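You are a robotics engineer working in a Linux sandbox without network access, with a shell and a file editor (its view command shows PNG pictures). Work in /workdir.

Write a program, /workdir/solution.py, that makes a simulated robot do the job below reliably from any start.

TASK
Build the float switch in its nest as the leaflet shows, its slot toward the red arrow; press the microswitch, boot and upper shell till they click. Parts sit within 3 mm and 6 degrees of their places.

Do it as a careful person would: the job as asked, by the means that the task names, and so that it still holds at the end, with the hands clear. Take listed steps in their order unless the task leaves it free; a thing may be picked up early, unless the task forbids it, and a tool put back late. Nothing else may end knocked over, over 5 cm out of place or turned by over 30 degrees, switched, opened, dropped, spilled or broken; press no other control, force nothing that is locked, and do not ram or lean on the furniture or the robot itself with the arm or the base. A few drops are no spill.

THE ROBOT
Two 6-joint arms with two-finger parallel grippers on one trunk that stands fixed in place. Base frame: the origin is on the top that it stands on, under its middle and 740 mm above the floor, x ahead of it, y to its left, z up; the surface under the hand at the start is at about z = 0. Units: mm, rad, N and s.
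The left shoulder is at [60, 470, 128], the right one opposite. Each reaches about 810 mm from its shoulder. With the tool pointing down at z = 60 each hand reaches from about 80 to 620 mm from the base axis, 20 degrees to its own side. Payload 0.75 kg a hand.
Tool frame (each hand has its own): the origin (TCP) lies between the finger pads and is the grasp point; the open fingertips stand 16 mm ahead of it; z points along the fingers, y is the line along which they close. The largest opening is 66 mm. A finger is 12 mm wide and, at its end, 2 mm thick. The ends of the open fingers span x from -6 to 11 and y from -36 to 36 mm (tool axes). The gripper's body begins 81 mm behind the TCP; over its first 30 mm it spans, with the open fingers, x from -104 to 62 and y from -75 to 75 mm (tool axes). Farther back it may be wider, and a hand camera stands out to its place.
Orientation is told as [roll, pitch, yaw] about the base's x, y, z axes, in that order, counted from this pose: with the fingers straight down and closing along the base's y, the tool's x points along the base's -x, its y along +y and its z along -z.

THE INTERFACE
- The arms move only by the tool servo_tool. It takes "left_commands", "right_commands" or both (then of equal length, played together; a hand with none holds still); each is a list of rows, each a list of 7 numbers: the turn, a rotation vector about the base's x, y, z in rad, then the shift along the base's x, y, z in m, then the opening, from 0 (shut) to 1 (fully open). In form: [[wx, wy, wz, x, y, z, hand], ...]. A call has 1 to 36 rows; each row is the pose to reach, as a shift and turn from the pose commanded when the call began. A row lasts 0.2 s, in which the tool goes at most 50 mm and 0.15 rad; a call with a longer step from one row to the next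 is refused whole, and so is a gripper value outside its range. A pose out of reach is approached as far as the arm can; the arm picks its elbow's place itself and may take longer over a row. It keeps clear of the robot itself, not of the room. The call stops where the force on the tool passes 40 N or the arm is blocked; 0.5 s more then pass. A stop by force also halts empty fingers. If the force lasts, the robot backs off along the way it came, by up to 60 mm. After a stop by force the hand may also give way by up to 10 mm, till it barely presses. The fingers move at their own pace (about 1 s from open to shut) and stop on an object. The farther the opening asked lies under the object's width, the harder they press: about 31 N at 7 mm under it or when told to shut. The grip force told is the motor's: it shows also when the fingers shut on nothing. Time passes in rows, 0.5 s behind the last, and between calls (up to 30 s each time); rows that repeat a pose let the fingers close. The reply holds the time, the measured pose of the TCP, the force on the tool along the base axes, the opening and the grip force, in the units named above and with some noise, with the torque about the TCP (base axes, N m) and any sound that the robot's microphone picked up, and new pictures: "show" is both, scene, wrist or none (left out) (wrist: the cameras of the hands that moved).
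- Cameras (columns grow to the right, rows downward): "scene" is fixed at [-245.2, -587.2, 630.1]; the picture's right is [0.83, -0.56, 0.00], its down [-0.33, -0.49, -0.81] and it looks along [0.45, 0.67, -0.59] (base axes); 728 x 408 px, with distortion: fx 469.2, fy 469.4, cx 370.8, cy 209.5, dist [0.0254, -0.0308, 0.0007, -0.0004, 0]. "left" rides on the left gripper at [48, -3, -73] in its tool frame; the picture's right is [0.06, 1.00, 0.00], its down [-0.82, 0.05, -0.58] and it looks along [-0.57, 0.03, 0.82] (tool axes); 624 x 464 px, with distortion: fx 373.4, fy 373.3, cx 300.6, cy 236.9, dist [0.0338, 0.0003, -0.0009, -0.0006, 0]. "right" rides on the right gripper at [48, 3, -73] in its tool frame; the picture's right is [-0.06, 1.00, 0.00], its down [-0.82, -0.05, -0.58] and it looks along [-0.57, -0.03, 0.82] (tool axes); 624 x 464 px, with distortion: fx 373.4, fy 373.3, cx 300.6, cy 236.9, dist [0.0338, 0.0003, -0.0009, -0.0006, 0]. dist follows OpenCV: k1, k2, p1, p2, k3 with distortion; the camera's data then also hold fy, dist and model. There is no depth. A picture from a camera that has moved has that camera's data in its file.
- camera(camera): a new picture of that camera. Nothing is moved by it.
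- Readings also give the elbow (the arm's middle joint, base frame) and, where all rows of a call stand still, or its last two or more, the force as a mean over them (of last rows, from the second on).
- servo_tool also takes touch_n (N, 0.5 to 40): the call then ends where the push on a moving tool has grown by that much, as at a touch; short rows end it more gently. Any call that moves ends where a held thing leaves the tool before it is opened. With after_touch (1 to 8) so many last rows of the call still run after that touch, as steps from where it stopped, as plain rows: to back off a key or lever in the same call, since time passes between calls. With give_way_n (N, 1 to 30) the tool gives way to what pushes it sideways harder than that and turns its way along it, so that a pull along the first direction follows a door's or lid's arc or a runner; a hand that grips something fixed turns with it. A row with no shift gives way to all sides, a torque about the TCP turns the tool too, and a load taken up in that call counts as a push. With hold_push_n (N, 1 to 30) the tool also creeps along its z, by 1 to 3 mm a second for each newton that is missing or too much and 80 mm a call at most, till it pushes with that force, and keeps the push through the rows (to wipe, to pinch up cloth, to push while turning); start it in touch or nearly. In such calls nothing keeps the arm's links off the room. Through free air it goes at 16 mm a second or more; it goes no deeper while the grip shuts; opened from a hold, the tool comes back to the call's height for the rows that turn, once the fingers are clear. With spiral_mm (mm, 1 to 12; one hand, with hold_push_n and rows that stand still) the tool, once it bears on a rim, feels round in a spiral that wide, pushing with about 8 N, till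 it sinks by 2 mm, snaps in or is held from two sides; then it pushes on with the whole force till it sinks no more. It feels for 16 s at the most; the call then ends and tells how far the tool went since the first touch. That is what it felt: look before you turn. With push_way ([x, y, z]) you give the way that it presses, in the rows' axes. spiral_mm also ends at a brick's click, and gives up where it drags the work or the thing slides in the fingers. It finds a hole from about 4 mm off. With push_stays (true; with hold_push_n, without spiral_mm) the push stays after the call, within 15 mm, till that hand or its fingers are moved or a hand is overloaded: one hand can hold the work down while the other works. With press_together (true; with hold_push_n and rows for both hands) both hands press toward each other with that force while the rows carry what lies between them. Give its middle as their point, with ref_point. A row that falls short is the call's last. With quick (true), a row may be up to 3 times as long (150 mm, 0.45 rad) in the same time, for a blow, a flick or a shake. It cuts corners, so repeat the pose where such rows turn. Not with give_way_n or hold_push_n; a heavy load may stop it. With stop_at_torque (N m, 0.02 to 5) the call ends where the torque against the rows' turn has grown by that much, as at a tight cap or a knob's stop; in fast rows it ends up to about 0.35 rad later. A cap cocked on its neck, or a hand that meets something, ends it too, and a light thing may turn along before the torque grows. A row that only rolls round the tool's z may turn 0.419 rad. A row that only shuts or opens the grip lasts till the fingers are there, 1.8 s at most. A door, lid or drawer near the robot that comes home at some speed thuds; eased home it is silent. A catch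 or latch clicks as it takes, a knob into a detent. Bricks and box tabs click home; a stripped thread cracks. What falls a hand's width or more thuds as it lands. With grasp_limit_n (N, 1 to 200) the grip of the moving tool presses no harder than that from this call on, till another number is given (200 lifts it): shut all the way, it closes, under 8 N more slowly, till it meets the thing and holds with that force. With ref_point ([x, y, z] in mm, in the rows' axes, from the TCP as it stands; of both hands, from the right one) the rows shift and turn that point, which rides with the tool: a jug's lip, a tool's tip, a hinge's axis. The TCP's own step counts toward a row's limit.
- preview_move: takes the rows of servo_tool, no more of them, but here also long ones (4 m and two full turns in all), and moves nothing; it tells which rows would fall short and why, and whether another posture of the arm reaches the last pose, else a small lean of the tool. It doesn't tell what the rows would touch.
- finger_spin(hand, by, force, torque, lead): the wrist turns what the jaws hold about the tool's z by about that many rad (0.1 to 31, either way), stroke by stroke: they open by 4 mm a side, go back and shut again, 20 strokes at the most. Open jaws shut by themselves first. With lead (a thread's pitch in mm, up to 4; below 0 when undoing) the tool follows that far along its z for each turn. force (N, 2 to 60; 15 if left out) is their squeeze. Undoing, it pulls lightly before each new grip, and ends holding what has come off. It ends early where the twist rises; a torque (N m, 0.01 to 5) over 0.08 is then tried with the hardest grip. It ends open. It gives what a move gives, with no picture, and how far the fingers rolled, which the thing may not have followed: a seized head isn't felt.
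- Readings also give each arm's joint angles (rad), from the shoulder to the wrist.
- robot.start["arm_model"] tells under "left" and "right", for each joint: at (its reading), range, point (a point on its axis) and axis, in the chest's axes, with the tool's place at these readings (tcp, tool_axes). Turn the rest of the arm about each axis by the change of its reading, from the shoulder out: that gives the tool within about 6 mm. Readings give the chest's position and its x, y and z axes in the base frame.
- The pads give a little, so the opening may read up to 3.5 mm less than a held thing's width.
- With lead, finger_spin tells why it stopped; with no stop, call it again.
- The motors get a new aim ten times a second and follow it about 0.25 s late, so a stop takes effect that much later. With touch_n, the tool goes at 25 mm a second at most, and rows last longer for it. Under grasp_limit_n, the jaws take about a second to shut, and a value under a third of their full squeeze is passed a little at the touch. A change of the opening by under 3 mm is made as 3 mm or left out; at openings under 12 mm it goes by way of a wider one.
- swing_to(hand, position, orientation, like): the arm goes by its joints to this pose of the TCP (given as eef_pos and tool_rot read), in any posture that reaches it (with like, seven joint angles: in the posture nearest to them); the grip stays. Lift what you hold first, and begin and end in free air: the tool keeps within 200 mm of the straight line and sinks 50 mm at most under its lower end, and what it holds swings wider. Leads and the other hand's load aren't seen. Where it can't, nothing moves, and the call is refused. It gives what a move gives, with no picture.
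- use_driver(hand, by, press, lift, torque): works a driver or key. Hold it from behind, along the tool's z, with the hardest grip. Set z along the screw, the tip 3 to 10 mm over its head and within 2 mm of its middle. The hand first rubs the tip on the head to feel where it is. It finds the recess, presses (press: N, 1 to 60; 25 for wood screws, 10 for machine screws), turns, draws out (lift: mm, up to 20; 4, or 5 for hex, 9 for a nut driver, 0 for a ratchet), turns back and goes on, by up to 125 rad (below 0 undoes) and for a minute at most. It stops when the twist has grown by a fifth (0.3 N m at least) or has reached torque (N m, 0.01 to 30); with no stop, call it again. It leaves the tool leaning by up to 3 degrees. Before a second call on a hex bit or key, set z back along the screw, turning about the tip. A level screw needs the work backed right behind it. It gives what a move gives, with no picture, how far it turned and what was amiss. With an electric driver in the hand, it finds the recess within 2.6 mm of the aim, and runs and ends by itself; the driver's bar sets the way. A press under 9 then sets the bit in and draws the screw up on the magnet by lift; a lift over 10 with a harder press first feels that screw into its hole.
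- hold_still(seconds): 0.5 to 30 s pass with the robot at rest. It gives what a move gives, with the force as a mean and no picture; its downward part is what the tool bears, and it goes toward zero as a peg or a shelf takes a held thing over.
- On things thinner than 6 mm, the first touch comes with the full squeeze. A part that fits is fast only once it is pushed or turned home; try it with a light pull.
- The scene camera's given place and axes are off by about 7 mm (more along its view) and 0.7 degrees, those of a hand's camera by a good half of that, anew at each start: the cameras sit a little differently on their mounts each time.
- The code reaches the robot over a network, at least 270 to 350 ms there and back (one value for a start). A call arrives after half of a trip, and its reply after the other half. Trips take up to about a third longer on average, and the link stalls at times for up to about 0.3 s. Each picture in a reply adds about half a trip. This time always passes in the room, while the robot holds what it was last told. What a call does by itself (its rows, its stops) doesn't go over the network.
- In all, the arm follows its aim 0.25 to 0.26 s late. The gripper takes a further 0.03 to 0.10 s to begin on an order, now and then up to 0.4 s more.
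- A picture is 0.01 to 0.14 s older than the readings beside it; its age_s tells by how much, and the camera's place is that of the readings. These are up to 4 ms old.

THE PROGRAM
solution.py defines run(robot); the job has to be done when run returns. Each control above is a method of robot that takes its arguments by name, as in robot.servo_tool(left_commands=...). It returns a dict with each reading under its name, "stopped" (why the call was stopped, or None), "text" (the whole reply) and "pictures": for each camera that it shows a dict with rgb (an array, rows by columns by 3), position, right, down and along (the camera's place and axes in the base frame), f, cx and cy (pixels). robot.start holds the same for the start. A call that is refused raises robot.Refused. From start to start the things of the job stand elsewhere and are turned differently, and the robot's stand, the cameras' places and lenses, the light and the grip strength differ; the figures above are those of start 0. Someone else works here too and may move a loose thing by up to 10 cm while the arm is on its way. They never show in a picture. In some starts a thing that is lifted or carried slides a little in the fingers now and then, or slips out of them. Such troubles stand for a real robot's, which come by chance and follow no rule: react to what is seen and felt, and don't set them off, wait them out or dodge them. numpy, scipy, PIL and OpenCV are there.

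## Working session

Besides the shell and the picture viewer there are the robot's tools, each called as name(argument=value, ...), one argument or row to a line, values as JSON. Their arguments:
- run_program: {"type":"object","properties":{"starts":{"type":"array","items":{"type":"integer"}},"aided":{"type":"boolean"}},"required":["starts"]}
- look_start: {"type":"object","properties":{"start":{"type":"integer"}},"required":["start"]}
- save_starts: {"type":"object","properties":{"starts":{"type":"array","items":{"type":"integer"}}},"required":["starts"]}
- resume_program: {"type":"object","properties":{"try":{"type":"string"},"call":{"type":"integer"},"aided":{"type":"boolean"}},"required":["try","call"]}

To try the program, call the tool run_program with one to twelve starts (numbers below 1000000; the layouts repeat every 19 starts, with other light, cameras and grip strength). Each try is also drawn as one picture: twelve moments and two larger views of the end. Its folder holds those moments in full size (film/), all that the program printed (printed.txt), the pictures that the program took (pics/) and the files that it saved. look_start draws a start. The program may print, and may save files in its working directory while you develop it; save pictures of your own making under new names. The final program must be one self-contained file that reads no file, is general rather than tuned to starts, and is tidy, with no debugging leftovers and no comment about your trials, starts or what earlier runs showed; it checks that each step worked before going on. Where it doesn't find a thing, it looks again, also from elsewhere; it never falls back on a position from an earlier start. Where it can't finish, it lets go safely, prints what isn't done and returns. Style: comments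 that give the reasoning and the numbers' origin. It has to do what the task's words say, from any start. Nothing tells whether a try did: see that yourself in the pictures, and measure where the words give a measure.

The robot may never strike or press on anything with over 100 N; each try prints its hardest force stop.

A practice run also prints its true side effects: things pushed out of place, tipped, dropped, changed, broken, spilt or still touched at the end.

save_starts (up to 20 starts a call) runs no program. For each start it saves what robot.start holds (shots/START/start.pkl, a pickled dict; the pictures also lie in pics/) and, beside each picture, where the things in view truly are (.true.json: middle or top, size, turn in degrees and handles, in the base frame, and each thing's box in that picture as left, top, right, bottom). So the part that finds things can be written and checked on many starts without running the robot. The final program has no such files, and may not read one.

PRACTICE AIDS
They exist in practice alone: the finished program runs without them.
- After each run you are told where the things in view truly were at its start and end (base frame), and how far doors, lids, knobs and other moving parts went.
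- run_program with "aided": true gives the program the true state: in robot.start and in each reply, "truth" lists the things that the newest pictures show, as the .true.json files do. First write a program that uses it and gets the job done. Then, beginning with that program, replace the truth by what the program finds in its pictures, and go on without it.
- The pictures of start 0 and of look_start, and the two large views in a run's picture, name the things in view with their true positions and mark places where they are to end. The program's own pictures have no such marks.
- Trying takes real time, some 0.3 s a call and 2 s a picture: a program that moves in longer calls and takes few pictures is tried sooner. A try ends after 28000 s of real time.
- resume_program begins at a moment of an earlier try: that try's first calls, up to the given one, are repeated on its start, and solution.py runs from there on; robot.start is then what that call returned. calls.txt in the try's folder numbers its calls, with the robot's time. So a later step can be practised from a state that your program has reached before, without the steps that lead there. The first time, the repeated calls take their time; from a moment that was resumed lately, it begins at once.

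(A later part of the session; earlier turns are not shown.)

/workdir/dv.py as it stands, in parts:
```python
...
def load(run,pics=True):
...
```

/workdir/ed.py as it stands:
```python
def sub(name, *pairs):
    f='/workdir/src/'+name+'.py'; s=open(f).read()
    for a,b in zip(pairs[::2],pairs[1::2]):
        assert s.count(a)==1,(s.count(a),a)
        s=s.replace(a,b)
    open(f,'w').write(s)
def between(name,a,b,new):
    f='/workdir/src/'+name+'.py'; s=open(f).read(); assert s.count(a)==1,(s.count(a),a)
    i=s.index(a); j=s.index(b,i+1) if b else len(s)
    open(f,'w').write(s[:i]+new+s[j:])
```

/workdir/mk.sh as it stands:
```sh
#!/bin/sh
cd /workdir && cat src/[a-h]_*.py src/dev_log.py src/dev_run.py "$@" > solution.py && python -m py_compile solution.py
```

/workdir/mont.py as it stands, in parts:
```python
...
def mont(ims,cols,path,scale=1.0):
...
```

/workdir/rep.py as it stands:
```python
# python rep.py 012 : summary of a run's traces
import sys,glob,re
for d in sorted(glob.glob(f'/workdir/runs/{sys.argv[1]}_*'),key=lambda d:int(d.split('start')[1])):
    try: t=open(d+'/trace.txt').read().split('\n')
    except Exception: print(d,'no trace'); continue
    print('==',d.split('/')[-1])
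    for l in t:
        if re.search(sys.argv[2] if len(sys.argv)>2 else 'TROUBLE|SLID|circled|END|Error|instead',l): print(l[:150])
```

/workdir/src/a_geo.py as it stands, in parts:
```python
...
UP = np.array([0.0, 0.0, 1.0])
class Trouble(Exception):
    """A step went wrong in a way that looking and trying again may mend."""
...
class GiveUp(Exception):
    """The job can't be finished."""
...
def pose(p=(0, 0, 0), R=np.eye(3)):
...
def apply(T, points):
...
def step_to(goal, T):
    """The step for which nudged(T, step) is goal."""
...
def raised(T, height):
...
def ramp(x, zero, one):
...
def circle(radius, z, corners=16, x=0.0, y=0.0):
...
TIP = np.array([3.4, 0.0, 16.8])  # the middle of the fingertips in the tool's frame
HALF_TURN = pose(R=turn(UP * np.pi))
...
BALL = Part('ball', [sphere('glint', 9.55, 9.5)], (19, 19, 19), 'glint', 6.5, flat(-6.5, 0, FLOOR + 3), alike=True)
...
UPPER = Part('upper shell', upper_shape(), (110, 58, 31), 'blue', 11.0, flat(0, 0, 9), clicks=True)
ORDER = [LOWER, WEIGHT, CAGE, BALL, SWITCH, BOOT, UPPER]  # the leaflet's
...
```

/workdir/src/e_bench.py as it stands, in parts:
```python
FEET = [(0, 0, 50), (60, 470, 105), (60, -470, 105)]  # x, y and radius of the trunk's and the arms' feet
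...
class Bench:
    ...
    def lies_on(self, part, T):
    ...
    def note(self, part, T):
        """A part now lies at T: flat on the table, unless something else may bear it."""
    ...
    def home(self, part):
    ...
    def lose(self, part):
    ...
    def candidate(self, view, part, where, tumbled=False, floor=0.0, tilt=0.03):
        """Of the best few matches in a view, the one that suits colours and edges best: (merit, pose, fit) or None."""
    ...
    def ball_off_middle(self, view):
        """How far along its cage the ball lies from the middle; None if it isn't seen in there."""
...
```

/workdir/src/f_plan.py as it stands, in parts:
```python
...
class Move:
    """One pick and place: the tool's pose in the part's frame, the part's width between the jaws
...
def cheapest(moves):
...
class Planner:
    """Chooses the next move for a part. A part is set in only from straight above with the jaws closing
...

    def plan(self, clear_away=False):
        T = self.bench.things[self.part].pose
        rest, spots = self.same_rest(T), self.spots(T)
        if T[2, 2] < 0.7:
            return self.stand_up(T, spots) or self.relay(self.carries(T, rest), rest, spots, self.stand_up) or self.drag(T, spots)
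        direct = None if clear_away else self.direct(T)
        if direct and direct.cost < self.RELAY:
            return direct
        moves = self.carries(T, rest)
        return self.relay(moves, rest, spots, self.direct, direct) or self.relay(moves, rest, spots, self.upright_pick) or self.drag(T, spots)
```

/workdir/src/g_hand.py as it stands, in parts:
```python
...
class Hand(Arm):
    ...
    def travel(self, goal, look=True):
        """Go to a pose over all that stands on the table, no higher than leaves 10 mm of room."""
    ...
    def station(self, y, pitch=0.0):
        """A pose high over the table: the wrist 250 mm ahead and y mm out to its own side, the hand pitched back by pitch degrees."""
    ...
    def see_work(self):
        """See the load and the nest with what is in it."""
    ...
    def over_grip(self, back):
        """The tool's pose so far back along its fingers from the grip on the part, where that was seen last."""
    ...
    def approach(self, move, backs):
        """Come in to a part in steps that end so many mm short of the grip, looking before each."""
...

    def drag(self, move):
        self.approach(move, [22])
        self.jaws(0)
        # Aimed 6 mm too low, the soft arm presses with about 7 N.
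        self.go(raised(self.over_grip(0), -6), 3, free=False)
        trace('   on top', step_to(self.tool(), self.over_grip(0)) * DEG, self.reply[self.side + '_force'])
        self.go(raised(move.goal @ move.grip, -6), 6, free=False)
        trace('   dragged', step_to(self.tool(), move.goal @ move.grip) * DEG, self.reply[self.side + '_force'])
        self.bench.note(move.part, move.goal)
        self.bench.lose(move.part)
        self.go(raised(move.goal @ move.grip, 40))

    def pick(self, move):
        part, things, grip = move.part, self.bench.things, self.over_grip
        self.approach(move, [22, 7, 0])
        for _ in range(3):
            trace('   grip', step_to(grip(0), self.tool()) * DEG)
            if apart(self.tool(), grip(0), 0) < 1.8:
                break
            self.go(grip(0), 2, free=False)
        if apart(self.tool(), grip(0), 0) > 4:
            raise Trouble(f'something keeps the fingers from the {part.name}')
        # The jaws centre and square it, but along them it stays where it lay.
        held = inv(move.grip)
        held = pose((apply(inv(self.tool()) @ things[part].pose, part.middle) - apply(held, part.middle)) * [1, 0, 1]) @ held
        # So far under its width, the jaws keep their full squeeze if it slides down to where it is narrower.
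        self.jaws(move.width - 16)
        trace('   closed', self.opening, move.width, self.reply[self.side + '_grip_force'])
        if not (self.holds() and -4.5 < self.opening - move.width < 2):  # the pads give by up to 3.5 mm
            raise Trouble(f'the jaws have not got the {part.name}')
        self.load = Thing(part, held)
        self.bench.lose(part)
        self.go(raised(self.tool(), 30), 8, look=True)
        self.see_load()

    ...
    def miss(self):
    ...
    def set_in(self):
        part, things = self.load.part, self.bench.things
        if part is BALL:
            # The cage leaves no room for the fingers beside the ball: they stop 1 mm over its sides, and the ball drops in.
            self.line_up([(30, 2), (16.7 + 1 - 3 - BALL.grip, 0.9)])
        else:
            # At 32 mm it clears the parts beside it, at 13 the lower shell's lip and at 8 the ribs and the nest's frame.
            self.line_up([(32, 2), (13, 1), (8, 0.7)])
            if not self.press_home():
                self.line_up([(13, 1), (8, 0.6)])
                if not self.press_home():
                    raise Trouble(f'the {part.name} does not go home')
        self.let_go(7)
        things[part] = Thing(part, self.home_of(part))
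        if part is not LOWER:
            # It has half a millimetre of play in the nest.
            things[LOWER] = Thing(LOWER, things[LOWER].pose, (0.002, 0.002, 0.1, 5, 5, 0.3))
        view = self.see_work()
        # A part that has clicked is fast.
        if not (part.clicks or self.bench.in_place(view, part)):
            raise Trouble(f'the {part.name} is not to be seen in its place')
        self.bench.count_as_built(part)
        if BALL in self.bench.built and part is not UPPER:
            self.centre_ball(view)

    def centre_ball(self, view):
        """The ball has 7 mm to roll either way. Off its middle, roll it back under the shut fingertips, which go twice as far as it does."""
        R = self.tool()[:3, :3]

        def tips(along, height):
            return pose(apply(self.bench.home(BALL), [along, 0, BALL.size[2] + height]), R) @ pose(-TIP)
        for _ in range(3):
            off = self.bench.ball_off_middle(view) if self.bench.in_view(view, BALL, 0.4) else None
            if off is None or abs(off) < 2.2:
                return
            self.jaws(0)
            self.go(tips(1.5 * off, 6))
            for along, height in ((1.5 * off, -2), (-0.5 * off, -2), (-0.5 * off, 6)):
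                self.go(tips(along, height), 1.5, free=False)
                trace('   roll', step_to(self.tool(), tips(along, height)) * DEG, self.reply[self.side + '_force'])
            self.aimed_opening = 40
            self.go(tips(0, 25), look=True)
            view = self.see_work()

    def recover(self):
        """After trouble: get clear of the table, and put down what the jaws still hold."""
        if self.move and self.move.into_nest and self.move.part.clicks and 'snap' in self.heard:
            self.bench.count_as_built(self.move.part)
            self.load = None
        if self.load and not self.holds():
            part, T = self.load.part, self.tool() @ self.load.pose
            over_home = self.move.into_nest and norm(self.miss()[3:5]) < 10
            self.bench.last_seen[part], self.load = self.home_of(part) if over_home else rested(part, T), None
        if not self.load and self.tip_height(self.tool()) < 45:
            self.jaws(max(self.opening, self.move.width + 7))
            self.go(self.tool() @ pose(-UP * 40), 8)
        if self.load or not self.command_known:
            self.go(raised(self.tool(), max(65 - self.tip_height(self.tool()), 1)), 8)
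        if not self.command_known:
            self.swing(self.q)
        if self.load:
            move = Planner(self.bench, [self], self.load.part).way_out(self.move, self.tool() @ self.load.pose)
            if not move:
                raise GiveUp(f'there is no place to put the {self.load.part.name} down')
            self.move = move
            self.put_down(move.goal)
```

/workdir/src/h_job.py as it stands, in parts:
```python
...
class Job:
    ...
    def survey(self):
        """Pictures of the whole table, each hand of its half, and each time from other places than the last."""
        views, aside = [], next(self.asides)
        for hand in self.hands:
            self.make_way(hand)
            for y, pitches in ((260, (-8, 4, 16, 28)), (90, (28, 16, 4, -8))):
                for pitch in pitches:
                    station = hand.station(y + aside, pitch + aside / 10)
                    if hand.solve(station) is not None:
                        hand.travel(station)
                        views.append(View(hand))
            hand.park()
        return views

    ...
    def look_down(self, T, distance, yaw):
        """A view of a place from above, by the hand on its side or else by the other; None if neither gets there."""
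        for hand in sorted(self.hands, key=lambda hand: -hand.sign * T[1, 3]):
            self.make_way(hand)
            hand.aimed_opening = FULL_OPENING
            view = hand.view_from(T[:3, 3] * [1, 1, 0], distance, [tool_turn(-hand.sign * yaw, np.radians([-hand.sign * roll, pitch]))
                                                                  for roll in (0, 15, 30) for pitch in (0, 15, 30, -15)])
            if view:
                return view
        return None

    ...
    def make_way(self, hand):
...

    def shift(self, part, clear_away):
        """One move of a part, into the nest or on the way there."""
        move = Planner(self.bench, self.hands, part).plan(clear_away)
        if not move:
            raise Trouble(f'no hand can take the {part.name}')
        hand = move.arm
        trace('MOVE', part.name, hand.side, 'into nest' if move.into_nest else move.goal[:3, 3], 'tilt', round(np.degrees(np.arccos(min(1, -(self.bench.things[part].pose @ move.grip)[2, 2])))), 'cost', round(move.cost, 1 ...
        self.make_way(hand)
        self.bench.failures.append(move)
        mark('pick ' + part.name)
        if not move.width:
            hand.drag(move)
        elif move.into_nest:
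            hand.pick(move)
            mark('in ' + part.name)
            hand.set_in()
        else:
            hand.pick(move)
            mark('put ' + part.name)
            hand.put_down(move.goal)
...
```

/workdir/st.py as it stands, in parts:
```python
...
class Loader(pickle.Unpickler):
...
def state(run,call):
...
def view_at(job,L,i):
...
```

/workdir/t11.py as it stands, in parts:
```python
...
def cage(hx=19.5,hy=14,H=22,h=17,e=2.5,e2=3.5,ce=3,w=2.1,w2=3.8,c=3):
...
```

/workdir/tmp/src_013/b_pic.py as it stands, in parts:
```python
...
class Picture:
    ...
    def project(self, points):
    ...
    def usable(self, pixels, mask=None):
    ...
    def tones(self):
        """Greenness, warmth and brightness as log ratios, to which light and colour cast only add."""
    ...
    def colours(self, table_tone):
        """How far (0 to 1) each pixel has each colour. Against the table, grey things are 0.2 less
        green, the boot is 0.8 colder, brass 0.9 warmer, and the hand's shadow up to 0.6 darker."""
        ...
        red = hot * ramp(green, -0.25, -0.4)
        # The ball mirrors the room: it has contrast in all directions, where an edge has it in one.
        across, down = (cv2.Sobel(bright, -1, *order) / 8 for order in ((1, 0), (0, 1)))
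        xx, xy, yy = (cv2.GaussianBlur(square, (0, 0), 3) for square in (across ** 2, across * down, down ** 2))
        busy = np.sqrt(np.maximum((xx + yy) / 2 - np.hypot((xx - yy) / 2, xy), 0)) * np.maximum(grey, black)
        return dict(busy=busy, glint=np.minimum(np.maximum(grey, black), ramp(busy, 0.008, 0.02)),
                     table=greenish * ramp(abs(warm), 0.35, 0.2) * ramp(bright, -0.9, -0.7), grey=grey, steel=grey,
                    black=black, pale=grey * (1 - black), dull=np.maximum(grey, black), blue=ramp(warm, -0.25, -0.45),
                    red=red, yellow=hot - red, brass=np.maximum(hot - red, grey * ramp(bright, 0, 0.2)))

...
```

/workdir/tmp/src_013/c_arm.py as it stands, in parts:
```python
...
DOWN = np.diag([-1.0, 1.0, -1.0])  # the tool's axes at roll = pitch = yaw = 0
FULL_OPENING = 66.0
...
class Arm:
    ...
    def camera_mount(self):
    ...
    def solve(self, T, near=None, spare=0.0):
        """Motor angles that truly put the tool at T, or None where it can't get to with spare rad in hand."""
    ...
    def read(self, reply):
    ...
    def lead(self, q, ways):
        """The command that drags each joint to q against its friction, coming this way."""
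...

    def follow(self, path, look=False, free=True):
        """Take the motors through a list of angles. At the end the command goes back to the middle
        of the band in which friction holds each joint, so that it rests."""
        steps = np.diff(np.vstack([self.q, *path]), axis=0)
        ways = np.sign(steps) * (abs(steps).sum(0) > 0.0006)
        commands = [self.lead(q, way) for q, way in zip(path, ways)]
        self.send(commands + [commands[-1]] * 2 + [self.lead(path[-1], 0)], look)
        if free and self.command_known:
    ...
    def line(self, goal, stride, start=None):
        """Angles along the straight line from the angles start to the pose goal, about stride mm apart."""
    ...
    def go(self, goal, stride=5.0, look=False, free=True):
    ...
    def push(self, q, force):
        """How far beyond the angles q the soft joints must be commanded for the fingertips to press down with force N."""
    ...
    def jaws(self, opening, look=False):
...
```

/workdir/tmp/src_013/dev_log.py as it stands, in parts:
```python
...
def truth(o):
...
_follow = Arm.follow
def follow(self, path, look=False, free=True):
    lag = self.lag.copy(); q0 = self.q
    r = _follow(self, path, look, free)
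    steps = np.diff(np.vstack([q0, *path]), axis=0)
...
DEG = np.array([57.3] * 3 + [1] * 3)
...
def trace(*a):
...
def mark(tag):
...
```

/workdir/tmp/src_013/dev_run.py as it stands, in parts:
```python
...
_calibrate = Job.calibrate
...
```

```bash
cd /workdir && cat > merits.py <<'E'
# best true / false merit per part in the calibration views
from st import *
def true_xy(L,p):
    for e in L:
        t=truth(e['o']) if e['o'] else {}
        if p in t: return np.array(t[p]['centre'][:2])
parts=[p for p in ORDER if p.name[:2] in sys.argv[2].split(',')]
for d in sorted(glob.glob(f'/workdir/runs/{sys.argv[1]}_*'),key=lambda d:int(d.split('start')[1])):
    r=d.split('/')[-1]; L=load(r,False)
    try: n=min(int(f.split('_')[-2]) for f in glob.glob(d+'/state_*'))
    except ValueError: continue
    job=state(r,n); B=job.bench; out=[]; t0=time.process_time()
    vs=[view_at(job,L,i) for i in range(7,n+1) if L[i]['o']['pictures']]
    known={p:B.things.pop(p) for p in ORDER if p in B.things}
    for p in parts:
        xy=true_xy(L,p); fs=[f for f in (B.candidate(v,p,B.on_table) for v in vs) if f]
        good=sorted([round(f[0],2) for f in fs if norm(apply(f[1],p.middle)[:2]-xy)<18])[::-1]; bad=sorted([(round(f[0],2),round(f[2].score,2)) for f in fs if norm(apply(f[1],p.middle)[:2]-xy)>=18])[::-1]
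        out.append(f'{p.name[:3]} {good[:3]} x{bad[:1]}')
    print(r,' | '.join(out),'%.0fs'%(time.process_time()-t0),flush=True)
E
(python merits.py 014 up,bo,lo > tmp/m_old14.txt 2>&1 & python merits.py 012 up,bo,lo > tmp/m_old12.txt 2>&1; wait); cat tmp/m_old1[24].txt
```

```text
012_start1 low [0.57, 0.53, 0.52] x[(0.12, 0.28)] | boo [0.77, 0.74, 0.74] x[] | upp [0.54, 0.51, 0.5] x[] 20s
012_start3 low [0.53, 0.52, 0.51] x[(0.09, 0.31)] | boo [0.69, 0.68, 0.67] x[] | upp [0.47, 0.46, 0.38] x[] 15s
012_start4 low [0.58, 0.58, 0.47] x[(0.1, 0.4)] | boo [0.77, 0.76, 0.75] x[] | upp [0.57, 0.51] x[] 16s
012_start5 low [0.61, 0.55, 0.55] x[(0.18, 0.35)] | boo [0.74, 0.7, 0.69] x[] | upp [0.64, 0.63, 0.62] x[] 18s
012_start6 low [0.61, 0.58, 0.56] x[(0.2, 0.4)] | boo [0.7, 0.69, 0.69] x[] | upp [0.69, 0.67, 0.64] x[] 26s
012_start7 low [0.65, 0.62, 0.57] x[(0.08, 0.29)] | boo [0.77, 0.75, 0.74] x[] | upp [0.32] x[] 16s
012_start8 low [0.45, 0.45, 0.36] x[(0.15, 0.59)] | boo [0.74, 0.74, 0.73] x[] | upp [0.61, 0.59, 0.31] x[] 15s
012_start10 low [0.66, 0.6, 0.58] x[(0.13, 0.38)] | boo [0.72, 0.72, 0.71] x[] | upp [0.7, 0.7, 0.69] x[] 22s
012_start12 low [0.61, 0.6, 0.55] x[(0.12, 0.29)] | boo [0.71, 0.66, 0.64] x[] | upp [0.62, 0.55, 0.52] x[] 16s
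012_start13 low [0.61, 0.6, 0.59] x[] | boo [0.75, 0.75, 0.74] x[] | upp [0.42, 0.38] x[] 15s
012_start14 low [0.58, 0.57, 0.57] x[] | boo [0.76, 0.73, 0.72] x[] | upp [0.49] x[] 16s
012_start15 low [0.55, 0.55, 0.54] x[(0.09, 0.36)] | boo [0.67, 0.65, 0.65] x[] | upp [0.69, 0.67, 0.66] x[] 23s
014_start1 low [0.57, 0.53, 0.52] x[(0.11, 0.27)] | boo [0.75, 0.74, 0.74] x[] | upp [0.57, 0.51, 0.49] x[] 20s
014_start5 low [0.6, 0.57, 0.56] x[(0.18, 0.35)] | boo [0.74, 0.7, 0.7] x[] | upp [0.63, 0.63, 0.63] x[] 19s
014_start6 low [0.6, 0.6, 0.56] x[(0.24, 0.47)] | boo [0.71, 0.7, 0.69] x[] | upp [0.69, 0.67, 0.63] x[] 26s
014_start8 low [0.46, 0.45, 0.45] x[(0.07, 0.23)] | boo [0.74, 0.74, 0.73] x[] | upp [0.6, 0.58, 0.32] x[] 15s
014_start11 low [0.59, 0.56, 0.56] x[] | boo [0.7, 0.7, 0.69] x[] | upp [0.57, 0.36, 0.34] x[] 20s
014_start16 low [0.58, 0.54, 0.52] x[(0.1, 0.3)] | boo [0.73, 0.71, 0.71] x[] | upp [0.58, 0.42, 0.4] x[] 22s
014_start17 low [0.59, 0.59, 0.55] x[(0.08, 0.27)] | boo [0.68, 0.65, 0.64] x[] | upp [0.54, 0.54, 0.45] x[(0.08, 0.32)] 16s
014_start18 low [0.71, 0.66, 0.54] x[(0.12, 0.28)] | boo [0.71, 0.68, 0.67] x[] | upp [0.64, 0.35] x[] 18s
014_start19 low [0.59, 0.55, 0.54] x[(0.13, 0.28)] | boo [0.72, 0.68, 0.68] x[] | upp [0.54, 0.47, 0.39] x[] 14s
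014_start21 low [0.65, 0.59, 0.59] x[] | boo [0.64, 0.63, 0.62] x[] | upp [0.43, 0.43, 0.41] x[] 18s
014_start28 low [0.45, 0.43, 0.41] x[(0.15, 0.26)] | boo [0.7, 0.69, 0.44] x[] | upp [0.61, 0.53, 0.45] x[] 12s
014_start30 low [0.66, 0.63, 0.61] x[] | boo [0.74, 0.73, 0.72] x[] | upp [0.54, 0.35, 0.28] x[] 23s
```

```bash
cd /workdir && python - <<'E'
from ed import *
between('b_pic','''        """How far (0 to 1) each pixel has each colour.''','''        # The ball mirrors''','''        """How far (0 to 1) each pixel has each colour. Against the table, grey things are 0.2 less green and
        0.1 warmer, and the hand's shadow is up to 0.6 darker. Glare leaves yellow only 0.35 warmer, and the
        blue label only 0.1 colder and 0.3 less green."""
        green, warm, bright = cv2.split(self.tones() - table_tone)
        greenish, black = ramp(green, -0.13, -0.07), ramp(bright, -0.5, -0.8) * ramp(abs(warm), 0.6, 0.4)
        grey, hot = (1 - greenish) * ramp(abs(warm - 0.1), 0.45, 0.3), ramp(warm + 0.4 * green, 0.24, 0.42)
        red, blue = hot * ramp(green, -0.25, -0.4), ramp(warm + 1.5 * green, -0.38, -0.54)
''')
sub('b_pic','''        return dict(busy=busy, glint=np.minimum(np.maximum(grey, black), ramp(busy, 0.008, 0.02)),
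                     table=greenish * ramp(abs(warm), 0.35, 0.2) * ramp(bright, -0.9, -0.7), grey=grey, steel=grey,
                    black=black, pale=grey * (1 - black), dull=np.maximum(grey, black), blue=ramp(warm, -0.25, -0.45),
                    red=red, yellow=hot - red, brass=np.maximum(hot - red, grey * ramp(bright, 0, 0.2)))''',
'''        return dict(table=greenish * ramp(abs(warm), 0.35, 0.2) * ramp(bright, -0.9, -0.7), red=red, blue=blue, yellow=hot - red,
                    steel=grey, pale=grey * (1 - black), dull=dull, brass=np.maximum(hot - red, grey * ramp(bright, 0, 0.2)),
                    busy=busy, glint=np.minimum(dull, ramp(busy, 0.008, 0.02)))''',
'''        red, blue = hot * ramp(green, -0.25, -0.4), ramp(warm + 1.5 * green, -0.38, -0.54)
''','''        red, blue, dull = hot * ramp(green, -0.25, -0.4), ramp(warm + 1.5 * green, -0.38, -0.54), np.maximum(grey, black)
''','''xy), 0)) * np.maximum(grey, black)''','''xy), 0)) * dull''')
E
grep -n "'grey'\|'black'" src/[a-h]*.py; (python merits.py 014 up,bo,lo > tmp/m_new14.txt 2>&1 & python merits.py 012 up,bo,lo > tmp/m_new12.txt 2>&1; wait); cat tmp/m_new1[24].txt
```

```text
012_start1 low [0.58, 0.57, 0.53] x[(0.12, 0.28)] | boo [0.77, 0.75, 0.75] x[] | upp [0.75, 0.74, 0.65] x[] 24s
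012_start3 low [0.54, 0.54, 0.53] x[(0.1, 0.28)] | boo [0.71, 0.69, 0.69] x[(0.07, 0.29)] | upp [0.71, 0.66, 0.61] x[] 18s
012_start4 low [0.61, 0.6, 0.49] x[(0.13, 0.48)] | boo [0.77, 0.76, 0.76] x[] | upp [0.66, 0.64, 0.54] x[] 19s
012_start5 low [0.63, 0.57, 0.56] x[(0.19, 0.35)] | boo [0.75, 0.73, 0.71] x[] | upp [0.7, 0.69, 0.68] x[] 20s
012_start6 low [0.62, 0.59, 0.57] x[(0.22, 0.4)] | boo [0.7, 0.69, 0.69] x[] | upp [0.73, 0.73, 0.7] x[] 27s
012_start7 low [0.67, 0.63, 0.59] x[(0.08, 0.28)] | boo [0.77, 0.76, 0.76] x[] | upp [0.73, 0.59, 0.45] x[] 18s
012_start8 low [0.54, 0.52, 0.38] x[(0.15, 0.59)] | boo [0.75, 0.74, 0.73] x[] | upp [0.67, 0.64, 0.55] x[] 17s
012_start10 low [0.69, 0.62, 0.6] x[(0.13, 0.38)] | boo [0.73, 0.73, 0.73] x[] | upp [0.74, 0.74, 0.73] x[] 23s
012_start12 low [0.62, 0.62, 0.56] x[(0.12, 0.29)] | boo [0.71, 0.68, 0.67] x[] | upp [0.78, 0.77, 0.66] x[] 18s
012_start13 low [0.62, 0.61, 0.6] x[] | boo [0.76, 0.76, 0.75] x[] | upp [0.7, 0.57, 0.46] x[] 19s
012_start14 low [0.6, 0.6, 0.59] x[(0.11, 0.34)] | boo [0.77, 0.74, 0.73] x[(0.1, 0.34)] | upp [0.65, 0.58, 0.54] x[] 18s
012_start15 low [0.6, 0.59, 0.57] x[(0.1, 0.36)] | boo [0.68, 0.67, 0.66] x[] | upp [0.72, 0.72, 0.72] x[] 21s
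014_start1 low [0.58, 0.58, 0.53] x[(0.12, 0.27)] | boo [0.75, 0.75, 0.75] x[] | upp [0.75, 0.74, 0.64] x[] 23s
014_start5 low [0.61, 0.58, 0.58] x[(0.19, 0.35)] | boo [0.74, 0.73, 0.72] x[] | upp [0.71, 0.69, 0.69] x[] 20s
014_start6 low [0.61, 0.6, 0.57] x[(0.26, 0.47)] | boo [0.71, 0.71, 0.7] x[] | upp [0.74, 0.73, 0.7] x[] 27s
014_start8 low [0.54, 0.51, 0.47] x[(0.15, 0.6)] | boo [0.75, 0.75, 0.73] x[] | upp [0.66, 0.66, 0.56] x[] 18s
014_start11 low [0.6, 0.57, 0.57] x[] | boo [0.72, 0.7, 0.69] x[] | upp [0.64, 0.56, 0.45] x[] 21s
014_start16 low [0.59, 0.55, 0.53] x[(0.13, 0.33)] | boo [0.74, 0.73, 0.72] x[] | upp [0.73, 0.72, 0.64] x[] 25s
014_start17 low [0.61, 0.61, 0.6] x[(0.1, 0.36)] | boo [0.68, 0.65, 0.65] x[] | upp [0.64, 0.6, 0.58] x[] 18s
014_start18 low [0.73, 0.68, 0.55] x[(0.12, 0.28)] | boo [0.73, 0.69, 0.69] x[] | upp [0.77, 0.76, 0.75] x[] 20s
014_start19 low [0.61, 0.58, 0.56] x[(0.14, 0.26)] | boo [0.72, 0.69, 0.69] x[] | upp [0.63, 0.55, 0.41] x[] 15s
014_start21 low [0.69, 0.62, 0.6] x[] | boo [0.65, 0.64, 0.63] x[] | upp [0.78, 0.75, 0.73] x[] 19s
014_start28 low [0.59, 0.54, 0.51] x[(0.16, 0.26)] | boo [0.72, 0.7, 0.45] x[] | upp [0.68, 0.66, 0.65] x[] 14s
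014_start30 low [0.66, 0.64, 0.62] x[] | boo [0.74, 0.73, 0.73] x[] | upp [0.61, 0.5, 0.46] x[] 21s
```

```bash
cd /workdir && (python merits.py 014 we,ca,mi > tmp/m_new14.txt 2>&1 & python merits.py 012 we,ca,mi > tmp/m_new12.txt 2>&1; wait); cat tmp/m_new1[24].txt; python rep.py 014 'found' | grep -v "upper\|boot\|lower" | cut -c1-150
```

```text
Still running in the background as job /tmp/bash_jobs.1000/e25d92ceee93 (pid 5668).
```

```bash
cat /tmp/bash_jobs.1000/e25d92ceee93/stdout | cut -c1-210
```

```text
012_start1 wei [0.85, 0.83, 0.82] x[(0.45, 0.57)] | cag [0.66, 0.65, 0.64] x[] | mic [0.66, 0.63, 0.62] x[(0.43, 0.68)] 57s
012_start3 wei [0.82, 0.81, 0.81] x[(0.56, 0.78)] | cag [0.7, 0.69, 0.68] x[(0.14, 0.39)] | mic [0.76, 0.71, 0.69] x[(0.48, 0.66)] 55s
012_start4 wei [0.78, 0.76, 0.74] x[(0.46, 0.58)] | cag [0.67, 0.61, 0.6] x[(0.13, 0.44)] | mic [0.71, 0.69, 0.67] x[(0.36, 0.6)] 40s
012_start5 wei [0.85, 0.84, 0.84] x[(0.53, 0.73)] | cag [0.87, 0.86, 0.81] x[(0.11, 0.41)] | mic [0.63, 0.62, 0.62] x[(0.4, 0.57)] 59s
012_start6 wei [0.86, 0.86, 0.85] x[(0.46, 0.67)] | cag [0.69, 0.69, 0.66] x[(0.14, 0.53)] | mic [0.71, 0.63, 0.51] x[(0.46, 0.61)] 55s
012_start7 wei [0.82, 0.81, 0.8] x[(0.47, 0.63)] | cag [0.8, 0.74, 0.69] x[(0.2, 0.47)] | mic [0.61, 0.6, 0.59] x[(0.44, 0.58)] 49s
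012_start8 wei [0.81, 0.81, 0.8] x[(0.6, 0.75)] | cag [0.84, 0.81, 0.68] x[(0.2, 0.53)] | mic [0.77, 0.74, 0.74] x[(0.47, 0.72)] 53s
012_start10 wei [0.85, 0.83, 0.82] x[(0.44, 0.64)] | cag [0.75, 0.72, 0.71] x[(0.18, 0.51)] | mic [0.75, 0.72, 0.71] x[(0.54, 0.74)] 56s
012_start12 wei [0.85, 0.84, 0.81] x[(0.53, 0.66)] | cag [0.77, 0.77, 0.77] x[(0.07, 0.25)] | mic [0.71, 0.68, 0.68] x[(0.36, 0.58)] 56s
012_start13 wei [0.86, 0.86, 0.81] x[(0.41, 0.85)] | cag [0.82, 0.65, 0.49] x[(0.3, 0.38)] | mic [0.78, 0.74, 0.7] x[(0.44, 0.59)] 56s
012_start14 wei [0.84, 0.84, 0.84] x[(0.5, 0.61)] | cag [0.65, 0.64, 0.64] x[(0.11, 0.44)] | mic [0.79, 0.68, 0.62] x[(0.41, 0.58)] 52s
012_start15 wei [0.83, 0.83, 0.8] x[(0.47, 0.59)] | cag [0.9, 0.89, 0.63] x[(0.14, 0.47)] | mic [0.73, 0.73, 0.7] x[(0.35, 0.49)] 54s
014_start1 wei [0.84, 0.83, 0.82] x[(0.52, 0.64)] | cag [0.68, 0.66, 0.66] x[] | mic [0.65, 0.63, 0.61] x[(0.42, 0.67)] 58s
014_start5 wei [0.87, 0.85, 0.83] x[(0.45, 0.62)] | cag [0.88, 0.88, 0.86] x[(0.1, 0.37)] | mic [0.62, 0.62, 0.6] x[(0.4, 0.58)] 46s
014_start6 wei [0.85, 0.85, 0.85] x[(0.51, 0.83)] | cag [0.67, 0.67, 0.66] x[(0.14, 0.53)] | mic [0.71, 0.63, 0.44] x[(0.46, 0.62)] 41s
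014_start8 wei [0.83, 0.8, 0.78] x[(0.58, 0.71)] | cag [0.86, 0.85, 0.63] x[(0.2, 0.56)] | mic [0.77, 0.76, 0.74] x[(0.43, 0.64)] 46s
014_start11 wei [0.85, 0.85, 0.82] x[(0.45, 0.63)] | cag [0.76, 0.75, 0.73] x[(0.16, 0.43)] | mic [0.73, 0.72, 0.71] x[(0.44, 0.6)] 44s
014_start16 wei [0.86, 0.84, 0.83] x[(0.48, 0.7)] | cag [0.78, 0.76, 0.66] x[(0.35, 0.72)] | mic [0.75, 0.73, 0.72] x[(0.45, 0.58)] 60s
014_start17 wei [0.83, 0.83, 0.82] x[(0.48, 0.64)] | cag [0.7, 0.7, 0.68] x[(0.23, 0.54)] | mic [0.75, 0.7, 0.7] x[(0.56, 0.69)] 46s
014_start18 wei [0.88, 0.86, 0.85] x[(0.54, 0.77)] | cag [0.78, 0.76, 0.63] x[(0.07, 0.12)] | mic [0.75, 0.71, 0.71] x[(0.37, 0.72)] 43s
014_start19 wei [0.83, 0.81, 0.79] x[(0.53, 0.75)] | cag [0.81, 0.79, 0.77] x[(0.31, 0.73)] | mic [0.73, 0.71, 0.6] x[(0.4, 0.53)] 44s
014_start21 wei [0.89, 0.85, 0.85] x[(0.4, 0.57)] | cag [0.85, 0.79, 0.79] x[(0.13, 0.44)] | mic [0.73, 0.69, 0.68] x[(0.51, 0.71)] 57s
014_start28 wei [0.86, 0.85, 0.84] x[(0.45, 0.72)] | cag [0.85, 0.82, 0.81] x[] | mic [0.74, 0.74, 0.73] x[(0.24, 0.46)] 52s
014_start30 wei [0.84, 0.84, 0.82] x[(0.44, 0.62)] | cag [0.7, 0.69, 0.69] x[(0.16, 0.44)] | mic [0.78, 0.74, 0.73] x[(0.41, 0.56)] 37s
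== 014_start1
  38   found weight 0.84 0.88 [375.  -31.8   0. ] [0. 0. 1.] [0.5] [('microswitch', 0.26)]
  38   found cage 0.67 0.76 [407.9 -90.7   0. ] [0. 0. 1.] [0.7] [('weight', 0.48)]
  38   found microswitch 0.62 0.82 [320.8 -82.3   6.1] [-1.  0.  0.] [0.4] [('weight', 0.38)]
  38   found ball 0.89 [272.  193.4   0. ]
== 014_start5
  38   found cage 0.88 0.96 [215.4  90.9   0. ] [0. 0. 1.] [0.6] [('weight', 0.45)]
  38   found weight 0.86 0.92 [372.6 137.6   0. ] [0. 0. 1.] [0.5] [('microswitch', 0.26)]
  38   found microswitch 0.59 0.82 [ 332.1 -139.     6.1] [-1.  0.  0.] [0.4] [('weight', 0.31)]
  38   found ball 0.91 [386.9   9.2   0. ]
== 014_start6
  38   found weight 0.85 0.88 [303.8 330.3   0. ] [0. 0. 1.] [0.5] [('microswitch', 0.3)]
  38   found microswitch 0.7 0.91 [103.4 -27.7   6.1] [-1.  0.  0.] [0.5] [('weight', 0.52)]
  38   found cage 0.67 0.74 [362.1  35.7   0. ] [0. 0. 1.] [0.7] [('microswitch', 0.47)]
  38   found ball 0.8 [ 63.2 124.6   0. ]
== 014_start8
  38   found cage 0.85 0.92 [192.5  83.6   0. ] [0. 0. 1.] [0.8] [('weight', 0.59)]
  38   found weight 0.83 0.87 [299. 203.   0.] [0. 0. 1.] [0.6] [('microswitch', 0.44)]
  38   found microswitch 0.72 0.9 [317.   74.    6.1] [-1.  0.  0.] [0.4] [('weight', 0.27)]
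  38   found ball 0.82 [88.6 11.4  0. ]
== 014_start11
  38   found weight 0.85 0.89 [197.7   2.3   0. ] [0. 0. 1.] [0.5] [('microswitch', 0.22)]
  38   found cage 0.76 0.84 [274.6 157.8   0. ] [0. 0. 1.] [0.7] [('weight', 0.48)]
  38   found microswitch 0.71 0.9 [ 152.5 -160.7    6.1] [-1.  0.  0.] [0.4] [('weight', 0.35)]
  38   found ball 0.9 [252.9 -96.3   8.2]
== 014_start16
  36   found weight 0.85 0.89 [278. 303.   0.] [0. 0. 1.] [0.5] [('microswitch', 0.45)]
  36   found cage 0.78 0.89 [199.2  18.    0. ] [0. 0. 1.] [0.8] [('weight', 0.49)]
  36   found microswitch 0.72 0.86 [ 308.9 -105.4    6.1] [-1.  0.  0.] [0.5] [('weight', 0.3)]
  36   found ball 0.88 [292.7 193.4  14.9]
== 014_start17
  38   found weight 0.83 0.84 [ 95.7 112.9   0. ] [0. 0. 1.] [0.5] [('cage', 0.22)]
  38   found microswitch 0.72 0.84 [380.9  83.    6.1] [-1.  0.  0.] [0.6] [('weight', 0.32)]
  38   found cage 0.7 0.79 [ 311.5 -188.4    0. ] [0. 0. 1.] [0.7] [('weight', 0.47)]
  38   found ball 0.79 [ 57.5 239.2   0. ]
== 014_start18
  38   found weight 0.88 0.89 [406.1 222.7   0. ] [0. 0. 1.] [0.5] [('microswitch', 0.28)]
  38   found cage 0.77 0.82 [196.6  -3.3   0. ] [0. 0. 1.] [0.6] [('weight', 0.54)]
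  38   found microswitch 0.72 0.86 [396.8  15.1   6.1] [-1.  0.  0.] [0.4] [('weight', 0.29)]
  38   found ball 0.92 [240.9  98.    0. ]
== 014_start19
  38   found weight 0.83 0.86 [144.7  75.6   0. ] [0. 0. 1.] [0.5] [('cage', 0.16)]
  38   found cage 0.81 0.9 [314. 195.   0.] [0. 0. 1.] [0.8] [('weight', 0.53)]
  38   found microswitch 0.7 0.91 [126.5 -94.9   6.1] [-1.  0.  0.] [0.5] [('weight', 0.41)]
  38   found ball 0.92 [375.6  86.2   0. ]
== 014_start21
  38   found weight 0.9 0.92 [336.4 129.5   0. ] [0. 0. 1.] [0.4] [('microswitch', 0.33)]
  38   found cage 0.85 0.89 [391.5  -3.7   0. ] [0. 0. 1.] [0.8] [('microswitch', 0.48)]
  38   found microswitch 0.7 0.87 [ 217.6 -183.4    6.1] [-1.  0.  0.] [0.5] [('weight', 0.29)]
  38   found ball 0.93 [392.1 105.9   0. ]
== 014_start28
  38   found weight 0.86 0.88 [378.8  25.    0. ] [0. 0. 1.] [0.5] [('microswitch', 0.24)]
  38   found cage 0.84 0.88 [219.2 260.7   0. ] [0. 0. 1.] [0.8] [('weight', 0.46)]
  38   found microswitch 0.69 0.9 [340.2 185.3   6.1] [-1.  0.  0.] [0.6] [('weight', 0.24)]
  38   found ball 0.86 [305. 189.   0.]
== 014_start30
  38   found weight 0.85 0.88 [197.7   1.5   0. ] [0. 0. 1.] [0.4] [('microswitch', 0.28)]
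  38   found microswitch 0.75 0.88 [ 154.  -161.4    6.1] [-1.  0.  0.] [0.4] [('weight', 0.34)]
  38   found cage 0.71 0.79 [273.5 154.6   0. ] [0. 0. 1.] [0.7] [('weight', 0.44)]
  38   found ball 0.9 [252.4 -96.4   8.2]
```

```bash
cd /workdir && python - <<'E'
from st import *
job=state('014_start30',186); L=load('014_start30',False)
x,y=np.mgrid[-80:520:4.,-480:480:4.]
pics={}
for i in (200,209):
    v=view_at(job,L,i); pics[v.arm.side]=v
ims=[]
for sets in ([(260,(-8,4,16,28)),(90,(28,16,4,-8))],[(280,(-6,7,20,33)),(110,(33,20,7,-6))],[(290,(-8,5,18,31)),(120,(36,22,8,-6))],[(230,(-3,10,23,36)),(60,(36,23,10,-3))],[(330,(-10,3,16,29)),(160,(39,26,13,0))]):
    cnt=np.zeros(x.shape); miss=[]
    for h in job.hands:
        for yy,ps in sets:
            for p in ps:
                T=h.station(yy,p)
                if h.solve(T) is None: miss.append((h.side[0],yy,p)); continue
                cam=T@h.camera_mount(); pts=apply(inv(cam),np.dstack([x,y,0*x+10])); px=pics[h.side].picture.project(pts)
                u=pics[h.side].picture.usable(px)&(pts[...,2]>20)
                cnt+=cv2.erode(u.astype(np.uint8),np.ones((9,9)))
    print(sets,miss)
    im=cv2.applyColorMap((np.minimum(cnt,5)*50).astype(np.uint8),cv2.COLORMAP_VIRIDIS)[:,:,::-1].copy()
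    for fx,fy,r in FEET: cv2.circle(im,(int((fy+480)/4),int((fx+80)/4)),int(r/4),(255,0,0),1)
    cv2.rectangle(im,(int((480-330)/4),20),(int((480+330)/4),int((420+80)/4)),(255,255,255),1)
    ims.append(cv2.resize(im,None,fx=2,fy=2,interpolation=cv2.INTER_NEAREST))
mont(ims,3,'tmp/a.png')
E
```

```text
[(260, (-8, 4, 16, 28)), (90, (28, 16, 4, -8))] []
[(280, (-6, 7, 20, 33)), (110, (33, 20, 7, -6))] [('l', 280, 33)]
[(290, (-8, 5, 18, 31)), (120, (36, 22, 8, -6))] [('l', 290, 31)]
[(230, (-3, 10, 23, 36)), (60, (36, 23, 10, -3))] [('l', 230, 36), ('l', 60, 36)]
[(330, (-10, 3, 16, 29)), (160, (39, 26, 13, 0))] [('l', 330, 29), ('r', 330, 29)]
```

View /workdir/tmp/a.png

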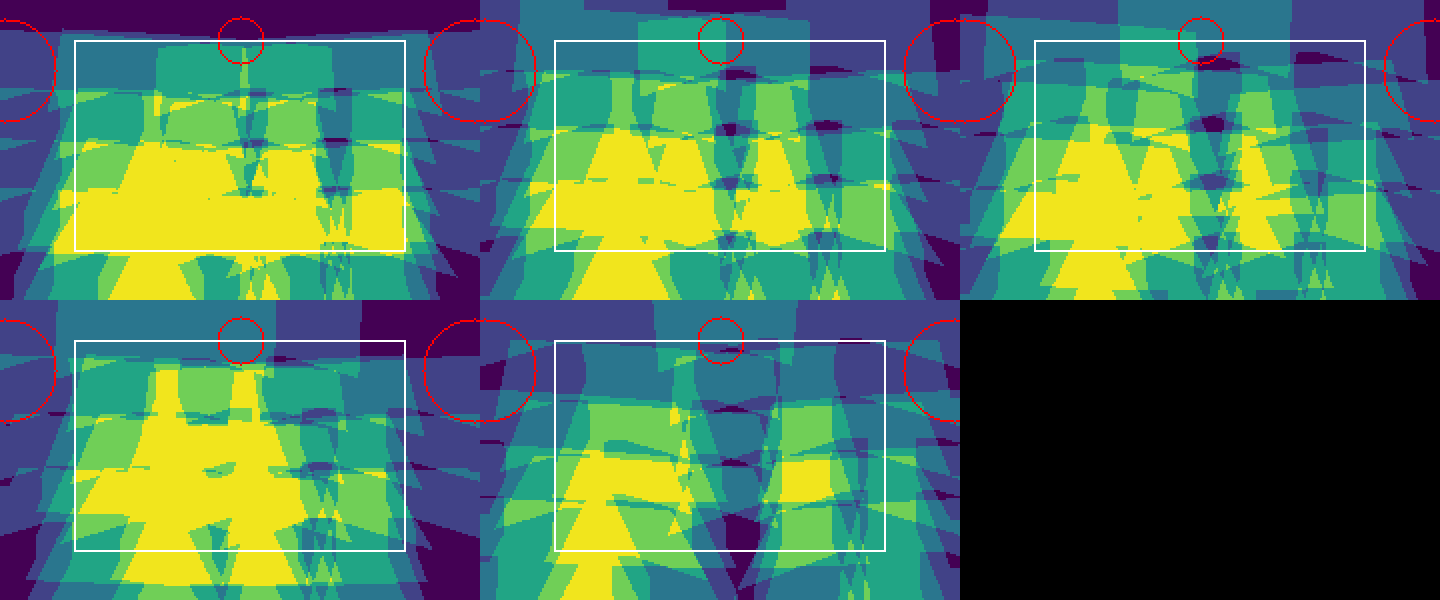

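```bash
cd /workdir && python - <<'E'
from ed import *
sub('h_job','''            for y, pitches in ((260, (-8, 4, 16, 28)), (90, (28, 16, 4, -8))):
''','''            hand.aimed_opening = FULL_OPENING
            for y, pitches in ((260, (-8, 4, 16, 28)), (100, (33, 21, 9, -3))):
''','''        move = Planner(self.bench, self.hands, part).plan(clear_away)
        if not move:
            raise Trouble(f'no hand can take the {part.name}')
        hand = move.arm
''','''        move = Planner(self.bench, self.hands, part).plan(clear_away)
        if not move:
            raise Trouble(f'no hand can take the {part.name}')
        if part is UPPER and move.into_nest and not self.bench.lies_on(part, self.bench.things[part].pose):
            self.check_ball()
        hand = move.arm
''','''    def shift(self, part, clear_away):''','''    def check_ball(self):
        """Pressing the other parts home may have set the ball rolling: see to it before the upper shell hides it."""
        move = Planner(self.bench, self.hands, BALL).touch_ball()
        if move:
            mark('check ball')
            self.make_way(move.arm)
            move.arm.centre_ball(move)

    def shift(self, part, clear_away):''')
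sub('f_plan','''    def plan(self, clear_away=False):''','''    def touch_ball(self):
        """The move that has the shut fingertips on top of the ball in its cage."""
        moves = []
        for arm, spin in product(self.arms, (np.eye(4), HALF_TURN)):
            grip = spin @ pose(UP * BALL.size[2], DOWN) @ pose(-TIP)
            tool = self.bench.home(BALL) @ grip
            strain = self.strain(arm, tool, raised(tool, 30))
            moves += [Move(arm, BALL, grip, 0, 40, strain)] * (strain is not None)
        return cheapest(moves)

    def plan(self, clear_away=False):''')
sub('g_hand','''        if BALL in self.bench.built and part is not UPPER:
            self.centre_ball(view)
''','')
between('g_hand','    def centre_ball(self, view):','    def recover(self):','''    def centre_ball(self, move):
        """The ball has 7 mm to roll either way. Off its middle, roll it back under the shut fingertips, which go twice as far as it does."""
        def tips(along, height):
            return self.bench.home(BALL) @ pose((along, 0, height)) @ move.grip
        self.move, self.aimed_opening = move, move.opening
        self.travel(tips(0, 25))
        for _ in range(4):
            off = self.bench.ball_off_middle(self.see_work())
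            if off is None or abs(off) < 1.7:  # seen to about 1 mm, it is then within the 3 mm allowed
                return
            self.jaws(0)
            self.go(tips(1.5 * off, 6))
            for along, height in ((1.5 * off, -2), (-0.5 * off, -2), (-0.5 * off, 6)):
                self.go(tips(along, height), 1.5, free=False)
                trace('   roll', step_to(self.tool(), tips(along, height)) * DEG, self.reply[self.side + '_force'])
            self.aimed_opening = move.opening
            self.go(tips(0, 25), look=True)

''')
between('g_hand','    def drag(self, move):','    def pick(self, move):','''    def drag(self, move):
        part, things = move.part, self.bench.things
        self.approach(move, [22])
        self.jaws(0)
        self.go(raised(self.over_grip(0), -5), 3, free=False)
        trace('   on top', step_to(self.tool(), self.over_grip(0)) * DEG, self.reply[self.side + '_force'])
        # The fingertips hold on it hardly better than it does on the table, so its own weight must count for little.
        shift = (move.goal - things[part].pose)[:3, 3]
        self.follow(self.line(pose(shift) @ self.tool(), 5), free=False, press=15)
        trace('   dragged', step_to(self.tool(), move.goal @ move.grip) * DEG, self.reply[self.side + '_force'])
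        # It may have stayed behind anywhere on the way.
        self.bench.note(part, pose(0.7 * shift) @ things[part].pose)
        self.bench.lose(part)
        self.go(raised(self.tool(), 40))

''')
sub('c_arm','''    def follow(self, path, look=False, free=True):
        """Take the motors through a list of angles. At the end the command goes back to the middle
        of the band in which friction holds each joint, so that it rests."""''','''    def follow(self, path, look=False, free=True, press=0.0):
        """Take the motors through a list of angles, pressing down with press N on the way. At the end the
        command goes back to the middle of the band in which friction holds each joint, so that it rests."""''',
'''        commands = [self.lead(q, way) for q, way in zip(path, ways)]
''','''        commands = [self.lead(q, way) + (self.push(q, press) if press else 0) for q, way in zip(path, ways)]
''')
sub('dev_log','def follow(self, path, look=False, free=True):','def follow(self, path, look=False, free=True, press=0):','r = _follow(self, path, look, free)','r = _follow(self, path, look, free, press)')
E
./mk.sh; grep -n "centre_ball\|view = self.see_work" src/g_hand.py; sed -n '/def set_in/,/def centre_ball/p' src/g_hand.py; grep -n "^ *18[456]\b" runs/014_start30/calls.txt | cut -c1-200
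```

```text
242:        view = self.see_work()
248:    def centre_ball(self, move):
    def set_in(self):
        part, things = self.load.part, self.bench.things
        if part is BALL:
            # The cage leaves no room for the fingers beside the ball: they stop 1 mm over its sides, and the ball drops in.
            self.line_up([(30, 2), (16.7 + 1 - 3 - BALL.grip, 0.9)])
        else:
            # At 32 mm it clears the parts beside it, at 13 the lower shell's lip and at 8 the ribs and the nest's frame.
            self.line_up([(32, 2), (13, 1), (8, 0.7)])
            if not self.press_home():
                self.line_up([(13, 1), (8, 0.6)])
                if not self.press_home():
                    raise Trouble(f'the {part.name} does not go home')
        self.let_go(7)
        things[part] = Thing(part, self.home_of(part))
        if part is not LOWER:
            # It has half a millimetre of play in the nest.
            things[LOWER] = Thing(LOWER, things[LOWER].pose, (0.002, 0.002, 0.1, 5, 5, 0.3))
        view = self.see_work()
        # A part that has clicked is fast.
        if not (part.clicks or self.bench.in_place(view, part)):
            raise Trouble(f'the {part.name} is not to be seen in its place')
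        self.bench.count_as_built(part)

    def centre_ball(self, move):
184:184 576.1 s servo_tool
185:185 579.1 s servo_tool
186:186 587.6 s servo_tool
```

resume_program(
  try="014_start30",
  call=185,
  aided=true,
)

```text
start 30: the program crashed; ended at 579 s after 0 calls; force stops 0; side effects: none; picture: runs/015_start30/film.png
truly, at the start (base frame, mm): lower float shell middle [340.0, -69.0, 8.0], turned 88.0 degrees; ballast weight middle [198.0, 7.0, 12.0], turned 65.0 degrees; ball cage middle [271.0, 161.0, 11.0], turned -5.0 degrees; steel ball middle [255.0, -90.0, 18.0], turned -41.0 degrees; microswitch middle [145.0, -157.0, 6.0], turned 176.0 degrees; cable boot middle [230.0, -302.0, 11.0], turned -107.0 degrees; upper float shell middle [10.0, -135.0, 16.0], turned -96.0 degrees; float switch leaflet middle [534.0, -91.0, 133.0], turned -100.0 degrees
truly, at the end (base frame, mm): lower float shell middle [240.0, -130.0, 16.0], turned -90.0 degrees; ballast weight middle [240.0, -92.0, 24.0], turned 90.0 degrees; ball cage middle [240.0, -124.0, 23.0], turned 90.0 degrees; steel ball middle [239.0, -124.0, 25.0], turned 49.0 degrees; microswitch middle [240.0, -153.0, 22.0], turned -90.0 degrees; cable boot middle [239.0, -180.0, 23.0], turned -90.0 degrees; upper float shell middle [10.0, -135.0, 16.0], turned -96.0 degrees; float switch leaflet middle [534.0, -91.0, 133.0], turned -100.0 degrees
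Traceback (most recent call last):
  File "solution.py", line 1806, in run
    job = Job(robot)
  File "solution.py", line 1627, in __init__
    self.hands = [Hand(robot, side) for side in ('left', 'right')]
                  ~~~~^^^^^^^^^^^^^
  File "solution.py", line 574, in __init__
    camera = start['pictures'][side]
             ~~~~~~~~~~~~~~~~~^^^^^^
KeyError: 'left'
Traceback (most recent call last):
  File "solution.py", line 1894, in run
    trace('END cpu', round(time.process_time() - t0), 'clock', robot.last['clock'], 'pics', sum(len(e['o']['pictures']) for e in robot.log if e['o']))
                                                               ~~~~~~~~~~^^^^^^^^^
TypeError: 'function' object is not subscriptable
```

```bash
cd /workdir && python - <<'E'
from ed import *
between('dev_run','_calibrate = Job.calibrate','_run = run','''_calibrate, _job_init = Job.calibrate, Job.__init__
def job_init(self, robot):
    robot.last = start = robot.start
    if start['clock'] < 1: return _job_init(self, robot)
    for f in sorted(glob.glob('/workdir/runs/*/state_*.pkl'))[::-1]:
        if abs(float(f.split('_')[-1][:-4]) - start['clock']) < 3:
            job = Loader(open(f, 'rb')).load()
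            if all(norm(h.read_pose[:3, 3] - start[h.side + '_eef_pos']) < 3 for h in job.hands if h.load is None and h.side in start['pictures']):
                trace('RESUMED', f); self.__dict__.update(job.__dict__); self.resumed = True
                for h in self.hands: h.heard = ''; h.read(start); h.command_known = True
                return
    raise GiveUp('no saved state')
Job.__init__ = job_init
Job.calibrate = lambda self: None if getattr(self, 'resumed', 0) else _calibrate(self)
''')
E
./mk.sh
```

```text
(no output)
```

resume_program(
  try="014_start30",
  call=185,
  aided=true,
)

```text
start 30: the program ran to its end; ended at 772 s after 56 calls; force stops 0; side effects: none; picture: runs/016_start30/film.png
truly, at the start (base frame, mm): lower float shell middle [340.0, -69.0, 8.0], turned 88.0 degrees; ballast weight middle [198.0, 7.0, 12.0], turned 65.0 degrees; ball cage middle [271.0, 161.0, 11.0], turned -5.0 degrees; steel ball middle [255.0, -90.0, 18.0], turned -41.0 degrees; microswitch middle [145.0, -157.0, 6.0], turned 176.0 degrees; cable boot middle [230.0, -302.0, 11.0], turned -107.0 degrees; upper float shell middle [10.0, -135.0, 16.0], turned -96.0 degrees; float switch leaflet middle [534.0, -91.0, 133.0], turned -100.0 degrees
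truly, at the end (base frame, mm): lower float shell middle [240.0, -130.0, 16.0], turned -90.0 degrees; ballast weight middle [240.0, -92.0, 24.0], turned 90.0 degrees; cable boot middle [239.0, -180.0, 23.0], turned -90.0 degrees; upper float shell middle [240.0, -130.0, 33.0], turned -90.0 degrees; float switch leaflet middle [534.0, -91.0, 133.0], turned -100.0 degrees
The float switch is built.
  56 END cpu 5 clock 772.2 pics 32
```

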